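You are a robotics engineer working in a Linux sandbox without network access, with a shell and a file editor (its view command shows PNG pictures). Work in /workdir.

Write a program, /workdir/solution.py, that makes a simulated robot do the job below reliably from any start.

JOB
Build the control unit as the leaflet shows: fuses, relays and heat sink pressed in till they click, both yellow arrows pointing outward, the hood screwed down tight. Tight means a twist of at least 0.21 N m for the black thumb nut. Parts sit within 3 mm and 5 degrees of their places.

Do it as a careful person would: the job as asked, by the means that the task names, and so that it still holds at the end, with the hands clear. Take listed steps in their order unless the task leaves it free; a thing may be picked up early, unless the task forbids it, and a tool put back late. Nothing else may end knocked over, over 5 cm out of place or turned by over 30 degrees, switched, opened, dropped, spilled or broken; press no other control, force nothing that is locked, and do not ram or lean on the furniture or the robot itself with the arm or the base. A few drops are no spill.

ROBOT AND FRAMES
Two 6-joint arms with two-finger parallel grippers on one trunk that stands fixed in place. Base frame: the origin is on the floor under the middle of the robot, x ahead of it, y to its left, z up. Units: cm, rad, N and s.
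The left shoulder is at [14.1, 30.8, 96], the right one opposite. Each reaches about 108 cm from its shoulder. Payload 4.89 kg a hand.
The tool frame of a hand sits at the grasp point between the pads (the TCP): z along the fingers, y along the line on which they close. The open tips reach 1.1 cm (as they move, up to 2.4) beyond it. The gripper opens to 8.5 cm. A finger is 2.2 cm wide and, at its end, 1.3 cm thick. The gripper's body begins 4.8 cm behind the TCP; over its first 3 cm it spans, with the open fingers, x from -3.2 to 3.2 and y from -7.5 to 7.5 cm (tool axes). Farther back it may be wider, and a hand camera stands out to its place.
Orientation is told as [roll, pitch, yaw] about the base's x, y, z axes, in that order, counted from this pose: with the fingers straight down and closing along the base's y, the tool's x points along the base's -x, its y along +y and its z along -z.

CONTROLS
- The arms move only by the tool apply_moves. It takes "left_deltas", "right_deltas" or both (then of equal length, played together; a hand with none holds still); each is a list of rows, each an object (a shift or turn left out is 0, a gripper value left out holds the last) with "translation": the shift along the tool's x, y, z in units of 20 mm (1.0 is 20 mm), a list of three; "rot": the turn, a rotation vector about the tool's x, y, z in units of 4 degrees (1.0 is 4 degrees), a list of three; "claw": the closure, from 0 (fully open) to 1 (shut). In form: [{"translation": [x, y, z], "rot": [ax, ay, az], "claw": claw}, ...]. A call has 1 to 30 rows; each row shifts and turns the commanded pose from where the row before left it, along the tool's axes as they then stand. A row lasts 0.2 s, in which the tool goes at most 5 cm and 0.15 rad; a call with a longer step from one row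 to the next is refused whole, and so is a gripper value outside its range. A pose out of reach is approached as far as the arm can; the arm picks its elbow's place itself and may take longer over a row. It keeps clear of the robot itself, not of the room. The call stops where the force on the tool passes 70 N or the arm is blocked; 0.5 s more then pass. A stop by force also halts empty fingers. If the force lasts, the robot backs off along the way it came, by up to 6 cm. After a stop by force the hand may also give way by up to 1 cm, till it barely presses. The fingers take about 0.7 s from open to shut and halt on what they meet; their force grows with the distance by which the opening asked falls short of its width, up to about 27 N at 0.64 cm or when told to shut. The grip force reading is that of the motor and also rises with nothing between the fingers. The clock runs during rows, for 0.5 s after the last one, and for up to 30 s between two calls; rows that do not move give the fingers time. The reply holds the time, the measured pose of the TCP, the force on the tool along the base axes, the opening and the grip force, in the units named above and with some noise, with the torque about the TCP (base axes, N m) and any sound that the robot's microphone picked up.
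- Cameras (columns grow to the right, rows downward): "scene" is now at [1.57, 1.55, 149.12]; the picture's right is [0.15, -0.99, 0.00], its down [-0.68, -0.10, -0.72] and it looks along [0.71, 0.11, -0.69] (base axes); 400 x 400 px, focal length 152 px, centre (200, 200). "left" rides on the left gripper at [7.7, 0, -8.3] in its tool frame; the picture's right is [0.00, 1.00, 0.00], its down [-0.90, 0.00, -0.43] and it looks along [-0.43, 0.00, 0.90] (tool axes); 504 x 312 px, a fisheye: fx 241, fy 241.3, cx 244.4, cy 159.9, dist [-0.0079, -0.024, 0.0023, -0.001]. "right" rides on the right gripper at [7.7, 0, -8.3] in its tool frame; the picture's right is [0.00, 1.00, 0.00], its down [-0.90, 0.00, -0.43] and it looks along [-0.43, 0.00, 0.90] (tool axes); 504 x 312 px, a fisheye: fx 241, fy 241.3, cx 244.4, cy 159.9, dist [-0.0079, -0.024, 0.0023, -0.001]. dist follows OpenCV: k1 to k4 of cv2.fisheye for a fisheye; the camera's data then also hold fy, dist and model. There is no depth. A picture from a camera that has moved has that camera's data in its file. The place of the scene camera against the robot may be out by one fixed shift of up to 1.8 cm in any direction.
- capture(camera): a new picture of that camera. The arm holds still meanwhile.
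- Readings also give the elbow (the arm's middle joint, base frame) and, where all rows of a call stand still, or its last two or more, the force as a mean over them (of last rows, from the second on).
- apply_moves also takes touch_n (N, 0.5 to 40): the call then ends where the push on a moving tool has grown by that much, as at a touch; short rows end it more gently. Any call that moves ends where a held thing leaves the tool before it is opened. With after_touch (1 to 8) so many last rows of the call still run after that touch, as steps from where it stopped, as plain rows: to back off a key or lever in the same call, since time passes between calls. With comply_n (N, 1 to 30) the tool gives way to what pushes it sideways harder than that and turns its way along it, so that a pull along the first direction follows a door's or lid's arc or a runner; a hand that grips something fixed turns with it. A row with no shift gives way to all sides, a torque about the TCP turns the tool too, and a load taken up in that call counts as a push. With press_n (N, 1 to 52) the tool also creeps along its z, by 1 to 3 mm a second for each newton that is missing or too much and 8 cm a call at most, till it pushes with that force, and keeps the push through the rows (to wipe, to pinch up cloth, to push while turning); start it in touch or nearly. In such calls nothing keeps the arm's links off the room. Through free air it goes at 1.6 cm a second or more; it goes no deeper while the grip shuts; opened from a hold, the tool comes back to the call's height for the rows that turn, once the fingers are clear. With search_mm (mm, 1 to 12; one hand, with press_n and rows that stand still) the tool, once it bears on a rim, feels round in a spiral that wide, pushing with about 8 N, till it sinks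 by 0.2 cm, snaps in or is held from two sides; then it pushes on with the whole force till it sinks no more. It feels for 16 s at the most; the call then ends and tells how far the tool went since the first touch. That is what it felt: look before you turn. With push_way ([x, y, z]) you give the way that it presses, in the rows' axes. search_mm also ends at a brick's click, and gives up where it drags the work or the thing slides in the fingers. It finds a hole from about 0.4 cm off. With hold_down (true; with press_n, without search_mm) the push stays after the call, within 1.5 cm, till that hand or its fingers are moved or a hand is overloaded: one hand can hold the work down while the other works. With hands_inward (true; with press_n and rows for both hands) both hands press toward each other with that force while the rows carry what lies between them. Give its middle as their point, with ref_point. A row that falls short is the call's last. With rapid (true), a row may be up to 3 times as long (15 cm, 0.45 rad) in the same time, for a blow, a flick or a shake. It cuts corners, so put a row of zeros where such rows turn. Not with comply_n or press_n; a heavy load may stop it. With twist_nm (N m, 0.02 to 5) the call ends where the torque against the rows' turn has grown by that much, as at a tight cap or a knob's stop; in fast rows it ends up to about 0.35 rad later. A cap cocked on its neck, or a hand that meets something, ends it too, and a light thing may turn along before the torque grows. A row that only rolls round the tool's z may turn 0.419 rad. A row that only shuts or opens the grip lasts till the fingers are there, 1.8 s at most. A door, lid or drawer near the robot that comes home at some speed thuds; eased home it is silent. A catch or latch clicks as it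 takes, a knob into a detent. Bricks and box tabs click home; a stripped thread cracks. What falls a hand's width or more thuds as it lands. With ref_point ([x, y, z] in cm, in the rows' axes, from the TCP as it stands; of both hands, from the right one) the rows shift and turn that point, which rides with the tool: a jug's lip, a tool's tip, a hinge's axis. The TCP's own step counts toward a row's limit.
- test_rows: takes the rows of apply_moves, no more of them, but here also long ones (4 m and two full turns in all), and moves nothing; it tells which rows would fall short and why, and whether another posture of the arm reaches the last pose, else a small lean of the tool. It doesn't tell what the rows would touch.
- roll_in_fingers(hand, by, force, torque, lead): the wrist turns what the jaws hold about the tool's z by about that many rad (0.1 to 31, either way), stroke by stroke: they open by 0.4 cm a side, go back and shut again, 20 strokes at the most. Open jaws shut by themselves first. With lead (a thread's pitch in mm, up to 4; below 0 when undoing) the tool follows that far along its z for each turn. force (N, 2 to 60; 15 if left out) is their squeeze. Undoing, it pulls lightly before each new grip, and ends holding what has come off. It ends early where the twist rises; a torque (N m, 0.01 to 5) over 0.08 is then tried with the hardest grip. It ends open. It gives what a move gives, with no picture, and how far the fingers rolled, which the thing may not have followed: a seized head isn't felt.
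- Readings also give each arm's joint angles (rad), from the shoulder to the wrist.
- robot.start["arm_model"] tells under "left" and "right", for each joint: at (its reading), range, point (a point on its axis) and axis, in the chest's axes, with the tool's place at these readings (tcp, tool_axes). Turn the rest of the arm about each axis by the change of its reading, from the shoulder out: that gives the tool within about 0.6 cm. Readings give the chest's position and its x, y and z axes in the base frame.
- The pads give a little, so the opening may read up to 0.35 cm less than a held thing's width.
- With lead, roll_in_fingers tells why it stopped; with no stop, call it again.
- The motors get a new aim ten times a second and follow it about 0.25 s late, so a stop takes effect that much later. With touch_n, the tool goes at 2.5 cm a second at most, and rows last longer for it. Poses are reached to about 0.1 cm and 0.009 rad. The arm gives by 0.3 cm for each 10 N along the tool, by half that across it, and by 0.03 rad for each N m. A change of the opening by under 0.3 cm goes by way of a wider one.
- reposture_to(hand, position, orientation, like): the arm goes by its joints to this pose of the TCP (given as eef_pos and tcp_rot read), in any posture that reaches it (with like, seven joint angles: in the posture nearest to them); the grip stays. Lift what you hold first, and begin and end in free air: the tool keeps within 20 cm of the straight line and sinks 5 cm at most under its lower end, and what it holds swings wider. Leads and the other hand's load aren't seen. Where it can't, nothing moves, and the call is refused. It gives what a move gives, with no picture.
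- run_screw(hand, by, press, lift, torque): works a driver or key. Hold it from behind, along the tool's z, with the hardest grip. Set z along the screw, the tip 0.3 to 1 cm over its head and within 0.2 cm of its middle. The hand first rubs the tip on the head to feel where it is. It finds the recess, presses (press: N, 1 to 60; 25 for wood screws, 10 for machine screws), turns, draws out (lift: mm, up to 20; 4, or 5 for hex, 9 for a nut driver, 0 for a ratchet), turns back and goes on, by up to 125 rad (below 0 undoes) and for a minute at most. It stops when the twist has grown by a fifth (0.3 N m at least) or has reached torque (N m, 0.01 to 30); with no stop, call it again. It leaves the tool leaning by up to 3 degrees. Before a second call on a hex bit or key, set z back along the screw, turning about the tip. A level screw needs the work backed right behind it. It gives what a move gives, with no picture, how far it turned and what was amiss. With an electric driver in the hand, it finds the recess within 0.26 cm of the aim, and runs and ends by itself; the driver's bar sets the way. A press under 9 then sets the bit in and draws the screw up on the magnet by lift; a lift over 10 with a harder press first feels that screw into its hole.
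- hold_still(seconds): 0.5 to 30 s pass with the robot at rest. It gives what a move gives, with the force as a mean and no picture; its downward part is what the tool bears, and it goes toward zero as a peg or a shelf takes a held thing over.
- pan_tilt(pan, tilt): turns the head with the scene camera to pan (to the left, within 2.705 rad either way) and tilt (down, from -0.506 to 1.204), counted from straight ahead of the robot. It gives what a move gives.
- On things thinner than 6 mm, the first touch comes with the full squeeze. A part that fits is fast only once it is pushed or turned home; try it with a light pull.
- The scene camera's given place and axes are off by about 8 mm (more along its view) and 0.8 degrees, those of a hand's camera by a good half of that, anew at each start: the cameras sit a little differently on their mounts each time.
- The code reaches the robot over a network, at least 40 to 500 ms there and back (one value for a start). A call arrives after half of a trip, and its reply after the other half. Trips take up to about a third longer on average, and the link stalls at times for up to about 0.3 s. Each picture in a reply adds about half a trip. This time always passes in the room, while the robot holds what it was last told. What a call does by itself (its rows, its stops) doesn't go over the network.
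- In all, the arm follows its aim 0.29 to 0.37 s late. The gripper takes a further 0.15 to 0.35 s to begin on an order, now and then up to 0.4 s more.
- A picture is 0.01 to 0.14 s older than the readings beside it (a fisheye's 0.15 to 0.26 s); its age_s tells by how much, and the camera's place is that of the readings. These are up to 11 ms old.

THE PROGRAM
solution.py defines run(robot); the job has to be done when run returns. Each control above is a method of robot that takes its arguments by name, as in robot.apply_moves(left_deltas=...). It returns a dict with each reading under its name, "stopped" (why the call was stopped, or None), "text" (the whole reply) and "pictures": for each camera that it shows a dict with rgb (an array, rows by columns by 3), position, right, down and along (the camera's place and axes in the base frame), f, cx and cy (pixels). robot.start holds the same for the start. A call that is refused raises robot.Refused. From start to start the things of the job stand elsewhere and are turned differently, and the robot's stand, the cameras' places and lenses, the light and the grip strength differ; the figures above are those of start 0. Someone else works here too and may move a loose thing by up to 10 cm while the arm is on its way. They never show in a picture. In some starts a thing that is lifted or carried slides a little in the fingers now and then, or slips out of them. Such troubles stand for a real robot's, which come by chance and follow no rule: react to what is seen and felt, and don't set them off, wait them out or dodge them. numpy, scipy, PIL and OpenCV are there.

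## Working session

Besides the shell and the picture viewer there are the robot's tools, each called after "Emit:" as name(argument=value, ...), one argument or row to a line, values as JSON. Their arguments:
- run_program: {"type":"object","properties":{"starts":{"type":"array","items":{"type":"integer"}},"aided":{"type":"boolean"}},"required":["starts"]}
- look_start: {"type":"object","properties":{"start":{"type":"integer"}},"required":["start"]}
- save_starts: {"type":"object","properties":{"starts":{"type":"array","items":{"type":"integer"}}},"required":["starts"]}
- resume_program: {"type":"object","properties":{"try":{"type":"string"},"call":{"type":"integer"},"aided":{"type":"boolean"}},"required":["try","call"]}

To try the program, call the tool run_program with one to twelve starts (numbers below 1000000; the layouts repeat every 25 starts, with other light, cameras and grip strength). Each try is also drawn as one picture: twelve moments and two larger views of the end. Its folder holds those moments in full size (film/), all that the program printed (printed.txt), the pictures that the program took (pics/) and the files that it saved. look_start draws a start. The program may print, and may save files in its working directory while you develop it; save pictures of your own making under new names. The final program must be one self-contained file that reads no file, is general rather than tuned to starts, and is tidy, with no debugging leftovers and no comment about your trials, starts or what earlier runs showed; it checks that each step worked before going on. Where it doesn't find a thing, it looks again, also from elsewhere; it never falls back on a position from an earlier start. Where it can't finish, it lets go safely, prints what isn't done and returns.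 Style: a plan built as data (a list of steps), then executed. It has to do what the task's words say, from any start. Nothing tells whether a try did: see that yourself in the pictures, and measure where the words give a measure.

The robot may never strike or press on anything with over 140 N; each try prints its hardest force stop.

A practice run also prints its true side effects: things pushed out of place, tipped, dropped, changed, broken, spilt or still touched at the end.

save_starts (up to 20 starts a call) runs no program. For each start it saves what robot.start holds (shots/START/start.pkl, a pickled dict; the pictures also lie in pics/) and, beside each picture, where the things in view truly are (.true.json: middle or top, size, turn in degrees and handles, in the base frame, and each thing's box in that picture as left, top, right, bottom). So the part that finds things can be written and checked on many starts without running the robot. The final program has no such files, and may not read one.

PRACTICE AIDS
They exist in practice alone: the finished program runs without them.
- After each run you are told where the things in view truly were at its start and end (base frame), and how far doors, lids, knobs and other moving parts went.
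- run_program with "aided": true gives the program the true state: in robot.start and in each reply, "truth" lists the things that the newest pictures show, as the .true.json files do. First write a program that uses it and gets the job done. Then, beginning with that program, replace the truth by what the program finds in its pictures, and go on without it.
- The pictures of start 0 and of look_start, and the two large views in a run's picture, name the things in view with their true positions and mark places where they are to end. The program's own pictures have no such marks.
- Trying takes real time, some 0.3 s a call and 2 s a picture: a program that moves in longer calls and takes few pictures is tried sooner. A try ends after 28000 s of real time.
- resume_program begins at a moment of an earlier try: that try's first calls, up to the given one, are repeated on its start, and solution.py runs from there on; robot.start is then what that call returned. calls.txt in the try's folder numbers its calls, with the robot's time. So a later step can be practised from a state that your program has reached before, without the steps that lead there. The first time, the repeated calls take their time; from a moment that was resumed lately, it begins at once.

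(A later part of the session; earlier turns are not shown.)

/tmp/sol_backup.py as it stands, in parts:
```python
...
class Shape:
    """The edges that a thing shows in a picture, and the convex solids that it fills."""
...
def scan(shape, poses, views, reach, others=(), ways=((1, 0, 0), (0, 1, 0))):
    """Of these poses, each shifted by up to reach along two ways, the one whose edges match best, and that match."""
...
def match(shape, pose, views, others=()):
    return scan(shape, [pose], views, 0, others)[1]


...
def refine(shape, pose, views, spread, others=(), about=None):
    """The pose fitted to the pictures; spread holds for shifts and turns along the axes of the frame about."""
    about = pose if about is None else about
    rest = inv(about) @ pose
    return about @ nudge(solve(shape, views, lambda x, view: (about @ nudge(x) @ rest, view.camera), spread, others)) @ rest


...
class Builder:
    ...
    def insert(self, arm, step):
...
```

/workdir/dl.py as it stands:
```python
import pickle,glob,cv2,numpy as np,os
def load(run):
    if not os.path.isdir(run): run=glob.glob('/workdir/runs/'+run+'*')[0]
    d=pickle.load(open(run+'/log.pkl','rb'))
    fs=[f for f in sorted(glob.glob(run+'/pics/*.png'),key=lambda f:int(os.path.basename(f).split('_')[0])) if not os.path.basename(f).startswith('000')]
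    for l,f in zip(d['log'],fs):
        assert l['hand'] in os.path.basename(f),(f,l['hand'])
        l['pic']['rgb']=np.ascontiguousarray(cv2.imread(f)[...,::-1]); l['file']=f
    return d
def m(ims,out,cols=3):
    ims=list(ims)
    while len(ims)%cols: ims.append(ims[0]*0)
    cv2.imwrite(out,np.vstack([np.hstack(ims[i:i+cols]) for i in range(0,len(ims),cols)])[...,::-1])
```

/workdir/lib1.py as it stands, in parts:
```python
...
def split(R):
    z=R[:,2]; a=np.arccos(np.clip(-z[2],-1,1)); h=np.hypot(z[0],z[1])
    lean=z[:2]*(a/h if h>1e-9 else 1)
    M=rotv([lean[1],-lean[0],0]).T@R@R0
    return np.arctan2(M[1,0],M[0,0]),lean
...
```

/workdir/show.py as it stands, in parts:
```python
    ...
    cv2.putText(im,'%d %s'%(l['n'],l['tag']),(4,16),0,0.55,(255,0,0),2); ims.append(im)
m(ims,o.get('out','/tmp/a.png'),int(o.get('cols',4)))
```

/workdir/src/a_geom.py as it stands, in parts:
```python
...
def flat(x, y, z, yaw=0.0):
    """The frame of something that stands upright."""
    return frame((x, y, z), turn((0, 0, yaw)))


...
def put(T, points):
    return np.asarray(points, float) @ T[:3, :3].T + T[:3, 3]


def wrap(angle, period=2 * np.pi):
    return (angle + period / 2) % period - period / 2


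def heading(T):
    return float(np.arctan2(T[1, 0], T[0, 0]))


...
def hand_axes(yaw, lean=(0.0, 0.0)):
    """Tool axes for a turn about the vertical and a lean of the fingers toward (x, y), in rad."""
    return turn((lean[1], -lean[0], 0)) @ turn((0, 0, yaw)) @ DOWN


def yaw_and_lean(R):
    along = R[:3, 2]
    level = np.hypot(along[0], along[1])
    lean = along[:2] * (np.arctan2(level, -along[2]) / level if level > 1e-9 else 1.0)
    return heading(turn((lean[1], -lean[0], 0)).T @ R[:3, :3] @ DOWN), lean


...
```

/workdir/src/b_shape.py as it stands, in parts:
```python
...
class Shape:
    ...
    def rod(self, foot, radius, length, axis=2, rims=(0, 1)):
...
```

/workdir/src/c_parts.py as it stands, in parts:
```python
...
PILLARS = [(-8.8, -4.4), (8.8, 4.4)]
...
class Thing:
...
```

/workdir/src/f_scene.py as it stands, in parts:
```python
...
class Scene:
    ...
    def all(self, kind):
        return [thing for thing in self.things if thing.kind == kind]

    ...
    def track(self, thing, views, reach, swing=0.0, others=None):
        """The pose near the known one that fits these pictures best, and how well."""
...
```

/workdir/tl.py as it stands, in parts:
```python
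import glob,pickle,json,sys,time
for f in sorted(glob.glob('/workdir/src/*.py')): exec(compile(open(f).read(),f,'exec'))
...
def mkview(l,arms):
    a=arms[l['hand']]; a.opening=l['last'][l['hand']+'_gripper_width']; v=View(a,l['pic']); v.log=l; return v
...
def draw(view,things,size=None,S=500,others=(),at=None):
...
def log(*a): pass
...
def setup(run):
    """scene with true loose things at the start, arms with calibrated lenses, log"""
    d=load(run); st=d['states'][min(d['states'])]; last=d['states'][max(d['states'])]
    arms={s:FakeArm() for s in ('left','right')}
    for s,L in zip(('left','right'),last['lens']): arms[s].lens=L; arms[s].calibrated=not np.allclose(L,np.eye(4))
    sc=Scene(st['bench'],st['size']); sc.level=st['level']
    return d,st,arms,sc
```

```bash
cd /workdir && cat > /tmp/sl.py <<'EOF'
import sys; sys.path.insert(0,'/workdir')
from tl import *
for run in sorted(glob.glob('/workdir/runs/01*')):
    try: d=pickle.load(open(run+'/log.pkl','rb'))
    except Exception: continue
    C=d['calls']
    for i,c in enumerate(C):
        if 'left the tool' in str(c['r'].get('stopped')):
            side='left' if 'left_deltas' in c['kw'] else 'right'
            print(run[-12:])
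            for e in C[i-3:i+1]: print('   ',e['n'],e['tag'],e['kw'],e['r']['clock'],e['r'][side+'_eef_pos'],e['r'][side+'_gripper_width'],e['r'].get('heard'),e['r']['stopped'])
            if os.path.exists(run+'/dev.txt'): print([l[:330] for l in open(run+'/dev.txt') if 'slipped {' in l or ' spot ' in l][:3])
EOF
sed -i 's/^import glob,pickle/import os,glob,pickle/' tl.py; python /tmp/sl.py
```

```text
/012_start17
    56 close spacer {'left_deltas': 6, 'touch_n': 6} 135.2 [80.28, 35.21, 76.94] 2.76 None None
    57 close spacer {'left_deltas': 3} 137.2 [80.27, 35.21, 76.97] 1.12 None None
    58 close spacer {'left_deltas': 5} 139.1 [80.34, 35.24, 78.91] 1.12 None None
    60 seat spacer {'left_deltas': 18} 143.5 [70.57, 14.95, 81.23] 0.0 None stopped in row 16 (left hand): the held thing left the tool; the commanded pose is now the measured one
s/012_start5
    264 close relay {'left_deltas': 6, 'touch_n': 6} 442.1 [81.16, 40.47, 77.79] 3.64 None None
    265 close relay {'left_deltas': 3} 443.8 [81.16, 40.47, 77.81] 2.11 None None
    266 close relay {'left_deltas': 5} 445.4 [81.2, 40.36, 79.81] 2.11 None None
    268 seat relay {'left_deltas': 30} 447.5 [80.6, 38.02, 82.45] 0.0 None stopped in row 7 (left hand): the held thing left the tool; the commanded pose is now the measured one
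014_start101
    148 close fuse {'left_deltas': 6, 'touch_n': 6} 281.4 [92.61, 38.13, 77.47] 2.64 None None
    149 close fuse {'left_deltas': 3} 283.2 [92.6, 38.15, 77.66] 0.95 None None
    150 close fuse {'left_deltas': 4} 284.7 [92.6, 38.13, 79.51] 0.95 None None
    152 seat fuse {'left_deltas': 16} 287.9 [78.09, 22.22, 83.62] 0.0 None stopped in row 12 (left hand): the held thing left the tool; the commanded pose is now the measured one
["[162 308s slip] slipped {'name': 'cartridge fuse', 'centre': [83.5, 28.9, 74.5], 'size': [3.8, 1.0, 1.0], 'yaw': -83.0, 'tilt': 131, 'foot_top_z': [73.8, 75.2]} [78.185 22.133 75.034] [-7.918  8.87   0.466]\n", '[217 401s stuck fuse] spot [66.791 18.52  74.534] -1.574\n']
014_start107
    55 close spacer {'left_deltas': 6, 'touch_n': 6} 118.2 [60.5, 37.81, 76.74] 2.7 None None
    56 close spacer {'left_deltas': 3} 119.9 [60.5, 37.81, 76.75] 1.2 None None
    57 close spacer {'left_deltas': 4} 121.4 [60.45, 37.9, 78.9] 1.2 None None
    59 seat spacer {'left_deltas': 14} 124.8 [70.71, 15.12, 81.59] 0.0 None stopped in row 12 (left hand): the held thing left the tool; the commanded pose is now the measured one
["[69 143s slip] slipped {'name': 'white spacer', 'centre': [65.9, 25.9, 74.6], 'size': [1.2, 1.2, 1.2], 'yaw': 19.0, 'tilt': 0, 'foot_top_z': [74.0, 75.2]} [70.794 15.134 74.995] [-4.934 -8.799  0.605]\n", '[100 195s held spacer] spot [89.789  9.294 73.995] 0.854\n', '[132 251s held spacer] spot [95.713 40.581 73.995] 0.005\n']
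017_start114
    309 close nut {'right_deltas': 6, 'touch_n': 5} 666.4 [103.94, -63.56, 77.38] 4.4 None None
    310 close nut {'right_deltas': 3} 668.5 [103.94, -63.56, 77.4] 2.74 None None
    311 close nut {'right_deltas': 4} 670.2 [103.85, -63.55, 79.37] 2.74 None None
    313 held nut {'right_deltas': 11} 674.0 [91.89, -64.77, 79.19] 0.0 None stopped in row 11 (right hand): the held thing left the tool; the commanded pose is now the measured one
['[312 670s held nut] spot [ 92.389 -64.946  74.12 ] 0.001\n', "[323 695s slip] slipped {'name': 'black thumb nut', 'centre': [96.4, -64.6, 74.9], 'size': [2.8, 2.8, 1.9], 'yaw': -124.0, 'tilt': 0, 'foot_top_z': [74.0, 75.9]} [ 92.367 -64.896  75.12 ] [34.829 -2.211  0.78 ]\n", '[334 720s held nut] spot [ 92.689 -65.629  74.12 ] -2.161\n']
```

```bash
cd /workdir && cat > /tmp/hs.py <<'EOF'
import sys; sys.path.insert(0,'/workdir')
from tl import *
import re
R=collections.defaultdict(list); ims=[]
def stud(place,lo): return Shape(0.08).rod((*place,lo),0.29,7.8-lo,rims=(1,))
for run in sorted(glob.glob('/workdir/runs/017*')):
    d,st,arms,sc=setup(run); ch=None
    for l in d['log']:
        T=[u for u in map(truthing,l['truth']) if u]
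        for u in T:
            if u.kind=='chassis': ch=u
        if l['tag'] in('seat hood','seat nut') and 'things' in l.get('kept',{}):
            v=mkview(l,arms); sc.things=[]
            for k,p,f in l['kept']['things']:
                t=Thing(k,p); t.fitted=f; sc.things.append(t)
            held=Thing(l['kept']['kind'],v.tool@l['kept']['hold']); Y=hand_axes(yaw_and_lean(v.tool)[0])
            if l['tag']=='seat hood':
                for k in('chassis','board'):
                    h=sc.all(k)[0]; p,q=sc.track(h,[v],0.3,0.01,[t for t in sc.things if t.fitted and t is not h])
                    R[k].append([*((ch.place-p[:3,3])@Y)[:2],np.degrees(wrap(heading(ch.pose)-heading(p))),q])
            else:
                nuts=[u for u in map(truthing,d['log'][-1]['truth']) if u and u.kind=='nut']
                true=min(nuts,key=lambda u:np.linalg.norm(u.place-held.place)).place
                if np.linalg.norm((true-held.place)[:2])>1: continue
                hood=sc.all('hood')[0]; p,q=sc.track(hood,[v],0.3,0.01,[held]); seat=min([put(p,(*P,0)) for P in PILLARS],key=lambda a:np.linalg.norm(a-true))
                R['via hood'].append([*((true-seat)@Y)[:2],0,q])
                for lo in(6.4,6.7):
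                    sh=stud((0,0),lo); p0=flat(*seat[:2],sc.level)
                    p,q=scan(sh,[p0],[v],0.3,[held]); p=refine(sh,p,[v],(0.15,0.15,0,0,0,0),[held])
                    R['stud %.1f'%lo].append([*((true-p[:3,3])@Y)[:2],0,q])
                t=Thing('nut',p); t.shape=sh; ims.append(draw(v,[t],35,250,[held]))
for k,v in R.items(): v=np.array(v); print(k,len(v),v.mean(0),v.std(0),v[:,3].min(),np.abs(v[:,:2]).max(0))
m(ims[::3][:12],'/tmp/a.png',6)
Q=collections.defaultdict(list)
for run in sorted(glob.glob('/workdir/runs/017*')):
    for line in open(run+'/dev.txt'):
        mm=re.match(r'\[\d+ \d+s done (\w+)\] done (\S+) \[(.*?)\]',line)
        if mm: Q[mm[1]].append([float(mm[2])]+list(map(float,mm[3].split())))
for k,v in Q.items(): v=np.array(v); print(k,len(v),'q',np.sort(v[:,0])[:3],np.median(v[:,0]),'z',v[:,3].min(),v[:,3].max(),'tilt',np.hypot(v[:,4],v[:,5]).max())
EOF
python /tmp/hs.py
```

```text
chassis 45 [ 0.018 -0.007 -0.019  0.392] [0.043 0.052 0.164 0.075] 0.27586257323380065 [0.106 0.133]
board 45 [ 0.069 -0.058 -0.129  0.364] [0.049 0.059 0.22  0.066] 0.24660322963204867 [0.128 0.182]
via hood 53 [0.078 0.065 0.    0.55 ] [0.074 0.097 0.    0.059] 0.4527424653338757 [0.248 0.209]
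stud 6.4 53 [-0.172  0.14   0.     0.304] [0.11  0.233 0.    0.064] 0.14742742782480478 [0.412 0.536]
stud 6.7 53 [-0.18   0.068  0.     0.21 ] [0.1   0.22  0.    0.103] 0.0 [0.373 0.564]
spacer 47 q [0.207 0.284 0.286] 0.415 z -0.061 0.35 tilt 0.065
board 11 q [0.633 0.643 0.648] 0.681 z -0.002 0.092 tilt 0.01392838827718412
fuse 22 q [0.255 0.283 0.286] 0.317 z -0.261 0.202 tilt 0.08600581375697808
sink 11 q [0.603 0.61  0.621] 0.637 z 0.068 0.149 tilt 0.026
relay 22 q [0.493 0.501 0.513] 0.5405 z 0.005 0.298 tilt 0.0366742416417845
inlet 11 q [0.473 0.609 0.616] 0.639 z -0.027 0.169 tilt 0.02842534080710379
fan 11 q [0.503 0.511 0.513] 0.546 z -0.087 0.291 tilt 0.0282842712474619
hood 9 q [0.638 0.662 0.664] 0.676 z 0.112 0.273 tilt 0.019235384061671346
nut 18 q [0.591 0.595 0.603] 0.6214999999999999 z -0.086 0.132 tilt 0.05280151512977634
```

View /tmp/a.png

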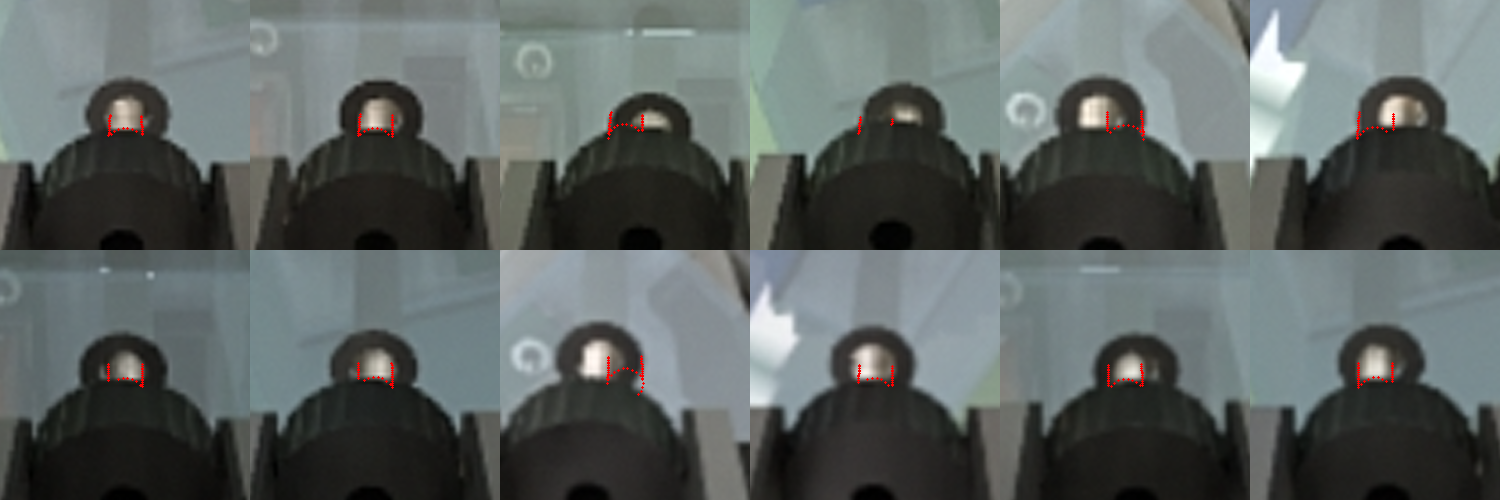

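```bash
cd /workdir && ls -la . src && wc -l src/*.py dev.py build.py && cat build.py && cat src/a_geom.py src/b_shape.py
```

```text
.:
total 220
drwxr-xr-x  7 agent agent  4096 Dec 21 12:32 .
drwxr-xr-x 22 root  root   4096 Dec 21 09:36 ..
-rw-r--r--  1 agent agent  1759 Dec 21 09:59 ba0.py
-rw-r--r--  1 agent agent  1164 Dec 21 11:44 bias.py
-rw-r--r--  1 agent agent   881 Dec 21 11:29 build.py
-rw-r--r--  1 agent agent  7289 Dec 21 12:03 dev.py
-rw-r--r--  1 agent agent   705 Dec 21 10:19 dl.py
-rw-r--r--  1 agent agent  7521 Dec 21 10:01 eng0.py
-rw-r--r--  1 agent agent  1721 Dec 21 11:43 err.py
-rw-r--r--  1 agent agent  2568 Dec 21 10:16 exp1.py
-rw-r--r--  1 agent agent  2704 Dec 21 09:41 lib0.py
-rw-r--r--  1 agent agent  3814 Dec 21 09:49 lib1.py
-rw-r--r--  1 agent agent   912 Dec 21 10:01 m1.py
-rw-r--r--  1 agent agent  1792 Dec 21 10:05 m2.py
-rw-r--r--  1 agent agent  2936 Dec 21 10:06 m3.py
-rw-r--r--  1 agent agent  1649 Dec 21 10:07 m4.py
-rw-r--r--  1 agent agent   739 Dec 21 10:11 m5.py
-rw-r--r--  1 agent agent   455 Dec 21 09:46 mont.py
drwxr-xr-x  2 agent agent  4096 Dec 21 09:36 pics
drwxr-xr-x 45 agent agent  4096 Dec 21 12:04 runs
drwxr-xr-x 27 agent agent  4096 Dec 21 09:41 shots
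-rw-r--r--  1 agent agent   647 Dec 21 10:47 show.py
-rw-r--r--  1 agent agent  1186 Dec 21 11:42 slides.py
-rw-r--r--  1 agent agent 76055 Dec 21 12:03 solution.py
drwxr-xr-x  2 agent agent  4096 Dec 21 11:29 src
drwxr-xr-x  3 agent agent  4096 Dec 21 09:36 start0
-rw-r--r--  1 agent agent  1736 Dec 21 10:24 t1.py
-rw-r--r--  1 agent agent  2166 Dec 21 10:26 t2.py
-rw-r--r--  1 agent agent  3146 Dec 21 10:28 t3.py
-rw-r--r--  1 agent agent  1633 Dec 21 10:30 t4.py
-rw-r--r--  1 agent agent   613 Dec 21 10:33 t5.py
-rw-r--r--  1 agent agent  1474 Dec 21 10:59 t6.py
-rw-r--r--  1 agent agent   443 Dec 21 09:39 tab.py
-rw-r--r--  1 agent agent  4362 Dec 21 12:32 tl.py

src:
total 92
drwxr-xr-x 2 agent agent  4096 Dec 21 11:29 .
drwxr-xr-x 7 agent agent  4096 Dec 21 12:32 ..
-rw-r--r-- 1 agent agent  1760 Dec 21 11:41 a_geom.py
-rw-r--r-- 1 agent agent  6573 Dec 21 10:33 b_shape.py
-rw-r--r-- 1 agent agent  5078 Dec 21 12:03 c_parts.py
-rw-r--r-- 1 agent agent  8614 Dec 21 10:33 d_vision.py
-rw-r--r-- 1 agent agent  6907 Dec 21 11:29 e_arm.py
-rw-r--r-- 1 agent agent 14556 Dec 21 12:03 f_scene.py
-rw-r--r-- 1 agent agent 25279 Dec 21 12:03 g_builder.py
   68 src/a_geom.py
  143 src/b_shape.py
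  121 src/c_parts.py
  170 src/d_vision.py
  137 src/e_arm.py
  270 src/f_scene.py
  511 src/g_builder.py
  110 dev.py
   17 build.py
 1547 total
"""python build.py [final] [fill] [stop=N] [only=hood,nut] [extra=file]"""
import sys,glob,pickle,zlib,base64,re
o=dict((a.split('=')+[True])[:2] for a in sys.argv[1:])
s=''.join(open(f).read() for f in sorted(glob.glob('/workdir/src/*.py')))
if o.get('final'):
    s=''.join(l for l in s.splitlines(True) if not l.rstrip().endswith('#D'))
else:
    s=''.join(l for l in s.splitlines(True) if not l.rstrip().endswith('#F'))
    if o.get('extra'): s+='\n'+open(o['extra']).read()
    d=open('/workdir/dev.py').read()
    if o.get('fill'): d=d.replace('FILL = False','FILL = True')
    if o.get('stop'): d=d.replace('STOP_AT = 99','STOP_AT = '+o['stop'])
    if o.get('only'): d=d.replace('ONLY = None','ONLY = %r'%o['only'].split(','))
    s+=d
s=s.replace('  #F\n','\n')
compile(s,'solution.py','exec')
open('/workdir/solution.py','w').write(s); print(len(s.splitlines()),'lines')
import collections
import functools
import itertools

import cv2
import numpy as np
from scipy.spatial.transform import Rotation

# ---------------------------------------------------------------- geometry

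inv = np.linalg.inv
DOWN = np.diag([-1.0, 1.0, -1.0])        # the tool's axes with the fingers straight down


def turn(vector):
    """The rotation matrix of a rotation vector."""
    return cv2.Rodrigues(np.asarray(vector, float))[0]


def frame(position=(0, 0, 0), rotation=None):
    T = np.eye(4)
    T[:3, 3] = position
    if rotation is not None:
        T[:3, :3] = rotation
    return T


def flat(x, y, z, yaw=0.0):
    """The frame of something that stands upright."""
    return frame((x, y, z), turn((0, 0, yaw)))


def nudge(six):
    return frame(six[:3], turn(six[3:6]))


def put(T, points):
    return np.asarray(points, float) @ T[:3, :3].T + T[:3, 3]


def wrap(angle, period=2 * np.pi):
    return (angle + period / 2) % period - period / 2


def heading(T):
    return float(np.arctan2(T[1, 0], T[0, 0]))


def unit(angle):
    return np.array([np.cos(angle), np.sin(angle)])


def hand_axes(yaw, lean=(0.0, 0.0)):
    """Tool axes for a turn about the vertical and a lean of the fingers toward (x, y), in rad."""
    return turn((lean[1], -lean[0], 0)) @ turn((0, 0, yaw)) @ DOWN


def yaw_and_lean(R):
    along = R[:3, 2]
    level = np.hypot(along[0], along[1])
    lean = along[:2] * (np.arctan2(level, -along[2]) / level if level > 1e-9 else 1.0)
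    return heading(turn((lean[1], -lean[0], 0)).T @ R[:3, :3] @ DOWN), lean


def pose_error(T, goal):
    """Shift and rotation vector (base axes) that take T to goal."""
    return np.r_[goal[:3, 3] - T[:3, 3], Rotation.from_matrix(goal[:3, :3] @ T[:3, :3].T).as_rotvec()]



# ---------------------------------------------------------------- shapes

class Shape:
    """The edges that a thing shows in a picture, and the convex solids that it fills."""

    FACES = 10

    def __init__(self, gap=0.15):
        self.gap = gap
        self.points, self.tangents = np.zeros((0, 3)), np.zeros((0, 3))
        self.tubes = []
        self.normals, self.offsets = np.zeros((0, self.FACES, 3)), np.zeros((0, self.FACES))
        self.balls = np.zeros((0, 4))
        self.extent = np.zeros(3)

    def _edge(self, points, tangents):
        self.points = np.r_[self.points, points]
        self.tangents = np.r_[self.tangents, np.broadcast_to(tangents, points.shape)]
        return self

    def _spread(self, length):
        count = max(1, round(length / self.gap))
        trim = min(0.12, length / 4)
        return trim + (np.arange(count)[:, None] + 0.5) / count * (length - 2 * trim)

    def line(self, a, b):
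        way = np.subtract(b, a, dtype=float)
        length = np.linalg.norm(way)
        return self._edge(a + self._spread(length) * way / length, way / length)

    def outline(self, *corners):
        for a, b in zip(corners, corners[1:] + corners[:1]):
            self.line(a, b)
        return self

    def rect(self, x, y, size_x, size_y, z):
        return self.outline(*[(x + i * size_x / 2, y + j * size_y / 2, z) for i, j in CORNERS])

    def circle(self, middle, radius, axis=2):
        count = max(12, round(2 * np.pi * radius / self.gap))
        cos, sin = unit(np.arange(count)[:, None] * 2 * np.pi / count)
        u, v, _ = np.roll(np.eye(3), 2 - axis, axis=0)
        return self._edge(middle + radius * (cos * u + sin * v), cos * v - sin * u)

    def solid(self, normals, offsets):
        index = np.arange(self.FACES) % len(offsets)
        self.normals = np.r_[self.normals, [np.asarray(normals, float)[index]]]
        self.offsets = np.r_[self.offsets, [np.asarray(offsets, float)[index]]]
        return self

    def _fill(self, low, high):
        """Balls that stand for the block from low to high when it is the one that moves."""
        size = np.subtract(high, low)
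        self.extent = np.abs([self.extent, low, high]).max(0)
        radius = np.clip(size.min() / 2, 0.3, 1.5)
        lines = [np.linspace(a + radius, b - radius, int(np.ceil((b - a) / radius / 1.2 - 0.7))) if b - a > 2.01 * radius
                 else [(a + b) / 2] for a, b in zip(low, high)]
        middles = np.stack(np.meshgrid(*lines), -1).reshape(-1, 3)
        self.balls = np.r_[self.balls, np.c_[middles, np.full(len(middles), radius)]]

    def block(self, x, y, size_x, size_y, bottom, top):
        low, high = np.array([x - size_x / 2, y - size_y / 2, bottom]), np.array([x + size_x / 2, y + size_y / 2, top])
        self._fill(low, high)
        return self.solid(np.r_[np.eye(3), -np.eye(3)], np.r_[high, -low])

    def box(self, x, y, size_x, size_y, bottom, top):
        for i, j in CORNERS:
            self.line(*[(x + i * size_x / 2, y + j * size_y / 2, z) for z in (bottom, top)])
        return self.block(x, y, size_x, size_y, bottom, top).rect(x, y, size_x, size_y, top).rect(x, y, size_x, size_y, bottom)

    def rod(self, foot, radius, length, axis=2, rims=(0, 1)):
        foot = np.array(foot, float)
        u, v, w = np.roll(np.eye(3), 2 - axis, axis=0)
        cos, sin = unit(np.arange(8)[:, None] * np.pi / 4)
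        normals = np.r_[cos * u + sin * v, [w, -w]]
        self._fill(foot - radius * (u + v), foot + radius * (u + v) + length * w)
        self.solid(normals, normals @ foot + np.r_[[0.92 * radius] * 8, length, 0])
        self.tubes.append((foot + self._spread(length) * w, w, radius))
        for rim in rims:
            self.circle(foot + rim * length * w, radius, axis)
        return self

    def edges(self, eye):
        """Edge points and their directions, with the outlines that round parts have from eye."""
        points, tangents = [self.points], [self.tangents]
        for spine, axis, radius in self.tubes:
            way = eye - spine[0]
            way -= axis * (way @ axis)
            distance = max(np.linalg.norm(way), radius * 1.01)
            share = radius / distance
            for side in (-1, 1):
                points.append(spine + share * (share * way + side * np.sqrt(1 - share ** 2) * np.cross(axis, way)))
                tangents.append(np.broadcast_to(axis, spine.shape))
        return np.vstack(points), np.vstack(tangents)

    def _heights(self, points):
        return (self.normals.reshape(-1, 3) @ points.T).reshape(*self.offsets.shape, -1) - self.offsets[..., None]

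    def hides(self, points, eye, grow=-0.01):
        """Which points lie behind a solid as seen from eye."""
        at_point, at_eye = self._heights(points) - grow, self._heights(eye[None]) - grow
        with np.errstate(divide="ignore", invalid="ignore"):
            crossing = at_point / (at_point - at_eye)
        enter = np.where(at_point > 0, np.where(at_eye > 0, 2, crossing), 0).max(1)
        leave = np.where((at_eye > 0) & (at_point <= 0), crossing, 1).min(1)
        return (enter < leave).any(0)

    def distance(self, points):
        """A lower bound on each point's distance from the solids."""
        return self._heights(points).max(1).min(0)


CORNERS = ((-1, -1), (1, -1), (1, 1), (-1, 1))
FULL_OPENING = 8.5
CAMERA_MOUNT = frame((7.69, 0, -8.3), np.array([[0, 1, 0], [-0.9027, 0, -0.4303], [-0.4303, 0, 0.9027]]).T)


def fingertip(opening):
    """How far the fingertips reach beyond the TCP at this opening."""
    return np.sqrt(5.75 ** 2 - (opening / 2 - 0.57) ** 2) - 3.3


@functools.lru_cache(None)
def finger_shape(millimetres):
    """Pads, links and knuckles at an opening, in the tool frame."""
    opening = millimetres / 10
    tip, shape = fingertip(opening), Shape()
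    for side in (-1, 1):
        shape.block(0, side * (opening / 2 + 0.5), 2.2, 1.0, tip - 4, tip)
        shape.block(0, side * (opening / 2 + 1.2), 1.8, 1.0, tip - 4, tip - 0.9)
        shape.block(0, side * (opening / 2 + 1.9), 3.9, 3.8, tip - 8, tip - 3.6)
        shape.block(0, side * (opening / 4 + 4.0), 2.6, 2.8, -8, tip - 4.4)
    return shape.block(0, 0, 6.4, 7.6, -8, -4.8)


@functools.lru_cache(None)
def hand_balls(millimetres):
    """Balls (x, y, z, radius) that stand for the whole hand, in the tool frame."""
    wrist = [(0, 0, z, 4.2) for z in np.arange(-10, -29, -3.0)]
    camera = [(x, y, z, 2.4) for x, z in ((8.0, -9.5), (5.0, -11.5)) for y in (-1, 1)]
    return np.r_[finger_shape(millimetres).balls, wrist, camera]
```

```bash
cd /workdir && cat src/c_parts.py src/d_vision.py
```

```text
# ---------------------------------------------------------------- the things of the job

PLATE_TOP, SPACER_HEIGHT, BOARD_TOP, HOOD_TOP, HANDLE_HEIGHT = 0.63, 1.2, 0.16, 5.76, 8.57
STUDS = [(6.0 * i, 4.0 * j) for i, j in CORNERS]
PILLARS = [(-8.8, -4.4), (8.8, 4.4)]
RELAY_SOCKETS = [(-4.9, 2.0), (-4.9, -2.0)]
FUSE_CLIPS = [(3.6, -0.5), (3.6, -3.0)]
SINK_SOCKET, FAN_POCKET, INLET_POCKET = (3.4, 2.9), (-9.8, 0.0), (9.6, 0.0)


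def socket(shape, place, size_x, size_y, bottom, top, wall=0.3):
    x, y = place
    for side in (-1, 1):
        shape.block(x + side * (size_x - wall) / 2, y, wall, size_y, bottom, top)
        shape.block(x, y + side * (size_y - wall) / 2, size_x, wall, bottom, top)
    shape.rect(x, y, size_x, size_y, top).rect(x, y, size_x, size_y, bottom)
    for z in (bottom, top):
        shape.rect(x, y, size_x - 2 * wall, size_y - 2 * wall, z)


def chassis_shape():
    shape = Shape(0.3).block(0, 0, 22.5, 12.5, 0, PLATE_TOP).rect(0, 0, 22.5, 12.52, PLATE_TOP)
    shape.rect(0, 0, 8.03, 1.42, PLATE_TOP).rect(0, -5.79, 8.0, 0.95, PLATE_TOP)
    for x, y in STUDS:
        shape.rod((x, y, PLATE_TOP), 0.19, 2.1, rims=())
    for x, y in PILLARS:
        shape.rod((x, y, PLATE_TOP), 0.49, 5.52).rod((x, y, 6.15), 0.29, 1.65, rims=(1,))
    socket(shape, FAN_POCKET, 2.17, 5.66, PLATE_TOP, 1.72)
    socket(shape, INLET_POCKET, 2.62, 5.66, PLATE_TOP, 1.56)
    return shape


def board_shape():
    shape = Shape(0.2).block(0, 0, 14, 10, 0, BOARD_TOP).rect(0, 0, 14, 10, BOARD_TOP)
    shape.block(-0.6, 0, 2.2, 2.8, BOARD_TOP, 2.72).rect(-0.6, 0, 2.2, 2.8, 2.72)
    for x in (-1.26, 0.06):
        shape.line((x, -1.3, 2.72), (x, 1.3, 2.72))
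    for x, y in STUDS:
        shape.circle((x, y, BOARD_TOP), 0.47)
    for place in RELAY_SOCKETS:
        socket(shape, place, 3.5, 2.8, BOARD_TOP, 0.73)
    socket(shape, SINK_SOCKET, 3.68, 2.86, BOARD_TOP, 0.62)
    for x, y in FUSE_CLIPS:
        for side in (-1, 1):
            shape.block(x + side * 1.45, y, 0.6, 1.7, BOARD_TOP, 1.04)
    return shape


def fuse_shape():
    shape = Shape(0.12).rod((-1.9, 0, 0), 0.5, 3.8, axis=0)
    return shape.circle((-1, 0, 0), 0.51, axis=0).circle((1, 0, 0), 0.51, axis=0)


def sink_shape():
    shape = Shape(0.2).block(0, 0, 3.0, 2.2, 0, 2.45)
    for x in np.linspace(-1.41, 1.41, 8):
        shape.rect(x, 0, 0.18, 2.2, 2.45)
    for i, j in CORNERS:
        shape.line((i * 1.5, j * 1.1, 0), (i * 1.5, j * 1.1, 2.45))
    return shape


def arrowed_box(size_x, size_y, height, tail, point):
    return Shape().box(0, 0, size_x, size_y, 0, height).outline((tail, -0.71, height), (point, 0, height), (tail, 0.71, height))


def hood_shape():
    shape = Shape(0.3).block(0, 0, 22.55, 12.5, 0, HOOD_TOP).rect(0, 0, 22.55, 12.5, HOOD_TOP)
    for i, j in CORNERS:
        shape.line((i * 11.27, j * 6.25, 0), (i * 11.27, j * 6.25, HOOD_TOP))
    for side, (x, y) in zip((-1, 1), PILLARS):
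        shape.line((-11.27, side * 6.25, 0), (11.27, side * 6.25, 0))
        shape.circle((x, y, HOOD_TOP), 0.77).circle((x, y, HOOD_TOP), 0.37)
        shape.rod((side * 4.5, 0, HOOD_TOP), 0.56, 1.7, rims=()).block(side * 4.2, 0, 1.7, 1.1, 7.5, 9.1)
    return shape.rod((-3.3, 0, HANDLE_HEIGHT), 0.56, 6.6, axis=0, rims=())


def leaflet_shape():
    slope = np.array([0, -26.5, 13.4]) / 29.7
    shape = Shape(1.0).outline((-21, 0, 0.05), (21, 0, 0.05), (21, 13.4, 26.5), (-21, 13.4, 26.5))
    shape.extent = np.array([21, 19.3, 26.5])
    return shape.solid([slope, (1, 0, 0), (-1, 0, 0), (0, 1, 0), (0, 0, 1), (0, 0, -1)], [0, 21, 21, 19.3, 26.5, 0])


SHAPES = {
    "chassis": chassis_shape(),
    "board": board_shape(),
    "hood": hood_shape(),
    "leaflet": leaflet_shape(),
    "rest": Shape(0.3).block(0, 0, 6.1, 10, 0, 0.2).rect(0, 0, 6.1, 10, 0.2),
    "fuse": fuse_shape(),
    "sink": sink_shape(),
    "relay": Shape().box(0, 0, 2.77, 2.08, 0, 2.44),
    "inlet": arrowed_box(1.96, 4.92, 3.21, -0.3, 0.77),
    "fan": arrowed_box(1.47, 4.95, 4.96, -0.42, 0.64),
    "spacer": Shape(0.1).rod((0, 0, 0), 0.59, 1.1).circle((0, 0, 1.1), 0.26),
    "nut": Shape().rod((0, 0, 0.6), 1.37, 1.2).rod((0, 0, 0), 0.76, 0.6, rims=(0,)).circle((0, 0, 1.8), 0.31),
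}

# The smallest turn about the vertical after which a thing looks the same; 0 for round ones.
PERIOD = {"hood": np.pi, "rest": np.pi, "fuse": np.pi, "sink": np.pi, "relay": np.pi, "spacer": 0.0, "nut": 0.0}
ARROWED = ("inlet", "fan")


class Thing:
    def __init__(self, kind, pose):
        self.kind, self.pose, self.shape = kind, pose, SHAPES[kind]
        self.period = PERIOD.get(kind, 2 * np.pi)
        self.fitted = False
        self.evidence = 0.0           # the sum of its edge matches
        self.detail = 0.0             # pixels to the cm in the picture that its pose is from

    @property
    def place(self):
        return self.pose[:3, 3]

    def covers(self, point):
        x, y, _ = put(inv(self.pose), point)
        return abs(x) < self.shape.extent[0] + 0.3 and (0 if self.kind == "leaflet" else -self.shape.extent[1] - 0.3) < y < self.shape.extent[1] + 0.3


# ---------------------------------------------------------------- pictures

def camera_frame(picture):
    u, _, v = np.linalg.svd(np.array([picture["right"], picture["down"], picture["along"]]).T)
    return frame(picture["position"], u @ v)


def sample(image, uv):
    uv = uv.astype(np.float32)
    return cv2.remap(image, uv[..., 0], uv[..., 1], cv2.INTER_LINEAR)


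class View:
    """A picture of a hand camera, with the hand's pose and opening when it was taken."""

    def __init__(self, arm, picture):
        self.arm, self.data, self.opening = arm, picture, arm.opening
        self.given = camera_frame(picture)
        self.tool = self.given @ inv(CAMERA_MOUNT)
        self.image = cv2.GaussianBlur(np.asarray(picture["rgb"], np.float32), (0, 0), 0.6)
        self.centre = np.array([picture["cx"], picture["cy"]])
        self.focus = np.array([picture["f"], picture["fy"]])
        self.colours = None

    @property
    def camera(self):
        return self.given @ self.arm.lens

    def _stretch(self, angle):
        return np.polyval([*self.data["dist"][::-1], 1], angle ** 2)

    def project(self, points, camera=None):
        q = put(inv(self.camera if camera is None else camera), points)
        off_axis = np.maximum(np.hypot(q[..., 0], q[..., 1]), 1e-9)
        angle = np.minimum(np.arctan2(off_axis, q[..., 2]), 1.5)
        return self.centre + self.focus * q[..., :2] * (angle * self._stretch(angle) / off_axis)[..., None]

    def rays(self, uv):
        plane = (np.asarray(uv, float) - self.centre) / self.focus
        angle = bent = np.maximum(np.linalg.norm(plane, axis=-1, keepdims=True), 1e-9)
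        for _ in range(6):
            angle = bent / self._stretch(angle)
        return np.concatenate([plane * np.sin(angle) / bent, np.cos(angle)], -1) @ self.camera[:3, :3].T

    def on_level(self, uv, z):
        rays, eye = self.rays(uv), self.camera[:3, 3]
        return eye + rays * (z - eye[2]) / np.minimum(rays[..., 2:], -1e-3)

    def scale(self, point):
        """Pixels to the cm at that point."""
        return self.focus[0] / np.linalg.norm(point - self.camera[:3, 3])

    def inside(self, uv):
        return (np.linalg.norm(uv - self.centre, axis=-1) < 232) & (uv[..., 1] > 4) & (uv[..., 1] < len(self.image) - 6)

    def hidden(self, points, others, grow=0.15):
        """Which points the fingers or other things cover."""
        covered = np.zeros(len(points), bool)
        fingers = finger_shape(round(self.opening * 10))
        for shape, pose in [(fingers, self.tool)] + [(thing.shape, thing.pose) for thing in others]:
            back = inv(pose)
            covered |= shape.hides(put(back, points), put(back, self.camera[:3, 3]), grow if shape is fingers else -0.02)
        return covered

    def grid(self, step):
        rows, columns = self.image.shape[:2]
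        return np.stack(np.meshgrid(np.arange(0, columns, step), np.arange(0, rows, step)), -1) + (step - 1) / 2

    def enlarge(self, mask):
        return cv2.resize(mask.astype(np.uint8), self.image.shape[1::-1], interpolation=cv2.INTER_NEAREST) > 0

    def directions(self):
        """For each pixel, the doubled angle of the colour gradient, scaled by how surely there is an edge."""
        gx, gy = (cv2.Sobel(self.image, cv2.CV_32F, i, 1 - i, scale=1 / 8) for i in (1, 0))
        xx, yy, xy = (gx * gx).sum(2), (gy * gy).sum(2), (gx * gy).sum(2)
        floor = cv2.GaussianBlur(xx + yy, (0, 0), 2.0) * 0.5 + 20
        return np.dstack([xx - yy, 2 * xy]) / (xx + yy + floor)[..., None]

    def edge_offsets(self, uv, normals, reach):
        """How far along each normal the nearest clear edge lies, and how much to trust it."""
        steps = np.arange(-reach - 1, reach + 1.01, 0.5)
        line = uv[:, None] + normals[:, None] * steps[:, None]
        profile = sum(sample(self.image, line + side * normals[:, None, ::-1] * (1, -1)) for side in (-0.7, 0, 0.7)) / 3
        slope = np.linalg.norm(profile[:, 2:] - profile[:, :-2], axis=2)
        before, peak, after, steps = slope[:, :-2], slope[:, 1:-1], slope[:, 2:], steps[2:-2]
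        merit = np.where((peak >= before) & (peak > after), peak * np.exp(-0.5 * (steps / (0.6 * reach)) ** 2), 0)
        best = np.arange(len(uv)), merit.argmax(1)
        before, peak, after = before[best], peak[best], after[best]
        offsets = steps[best[1]] + 0.25 * (before - after) / np.minimum(before - 2 * peak + after, -1e-6)
        found = merit[best] > 0
        return np.where(found, offsets, 0), np.clip((peak - 3) / 15, 0, 1) * found


def visible_edges(shape, pose, view, others=(), spacing=0.0):
    """The shape's edge points that this view shows, with their pixels and normals in the picture."""
    eye = put(inv(pose), view.camera[:3, 3])
    stride = max(1, int(spacing / shape.gap / view.scale(pose[:3, 3])))
    points, tangents = (part[::stride] for part in shape.edges(eye))
    uv = view.project(put(pose, points))
    along = view.project(put(pose, points + 0.01 * tangents)) - uv
    length = np.linalg.norm(along, axis=1)
    keep = view.inside(uv) & (length > 0.0025 * view.scale(pose[:3, 3]))
    if keep.any():
        keep[keep] = ~shape.hides(points[keep], eye) & ~view.hidden(put(pose, points[keep]), others)
    return points[keep], uv[keep], along[keep, ::-1] * (1, -1) / length[keep, None]


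def scan(shape, poses, views, reach, others=(), ways=((1, 0, 0), (0, 1, 0))):
    """Of these poses, each shifted by up to reach along two ways, the one whose edges match best, and that match."""
    scale = max(view.scale(poses[0][:3, 3]) for view in views)
    count = min(int(reach * scale + 0.99), 16)
    steps = np.arange(-count, count + 1) * reach / max(count, 1)
    shifts = np.stack(np.meshgrid(steps, steps), -1).reshape(-1, 2)
    ways = np.asarray(ways, float)
    best = -1.0, poses[0]
    for pose in poses:
        total, seen = np.zeros(len(shifts)), 6
        for view in views:
            points, uv, normals = visible_edges(shape, pose, view, others, spacing=2.5)
            if len(points):
                drift = np.stack([view.project(put(pose, points) + 0.1 * way) - uv for way in ways]) * 10
                field = sample(view.directions, uv + np.tensordot(shifts, drift, 1))
                doubled = np.c_[normals[:, 0] ** 2 - normals[:, 1] ** 2, 2 * normals[:, 0] * normals[:, 1]]
                total += field.reshape(len(shifts), -1) @ doubled.ravel()
                seen += len(points)
        if total.max() / seen > best[0]:
            best = total.max() / seen, frame(shifts[total.argmax()] @ ways) @ pose
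    return best[1], best[0]


def match(shape, pose, views, others=()):
    return scan(shape, [pose], views, 0, others)[1]


def solve(shape, views, model, spread, others=(), reaches=(3, 2, 1.5)):
    """The parameters that lay the shape's edges on the pictures' edges.

    model(x, view) gives the thing's pose and the camera's; spread is how far each parameter may be from zero.
    """
    spread = np.asarray(spread, float)
    x, free = np.zeros(len(spread)), np.flatnonzero(spread)
    prior = spread[free] ** -2
    for reach in reaches:
        misses, slopes, trusts = [np.zeros(0)], [np.zeros((0, len(free)))], [np.zeros(0)]
        for view in views:
            pose, camera = model(x, view)
            points, uv, normals = visible_edges(shape, view.camera @ inv(camera) @ pose, view, others)
            if len(points):
                offsets, trust = view.edge_offsets(uv, normals, reach)
                varied = [model(x + 1e-4 * np.eye(len(x))[i], view) for i in free]
                slopes.append(np.stack([((view.project(put(T, points), C) - uv) * normals).sum(1) for T, C in varied], 1) / 1e-4)
                misses.append(-offsets)
                trusts.append(trust)
        miss, slope, trust = np.concatenate(misses), np.vstack(slopes), np.concatenate(trusts)
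        step = np.zeros(len(free))
        for _ in range(10):
            weight = trust / (1 + ((miss + slope @ step) / max(0.35, reach / 5)) ** 2) ** 1.5 / 0.5 ** 2
            step = -np.linalg.solve(slope.T @ (slope * weight[:, None]) + np.diag(prior), slope.T @ (weight * miss) + prior * x[free])
        x[free] += step
    return x


def refine(shape, pose, views, spread, others=(), about=None):
    """The pose fitted to the pictures; spread holds for shifts and turns along the axes of the frame about."""
    about = pose if about is None else about
    rest = inv(about) @ pose
    return about @ nudge(solve(shape, views, lambda x, view: (about @ nudge(x) @ rest, view.camera), spread, others)) @ rest
```

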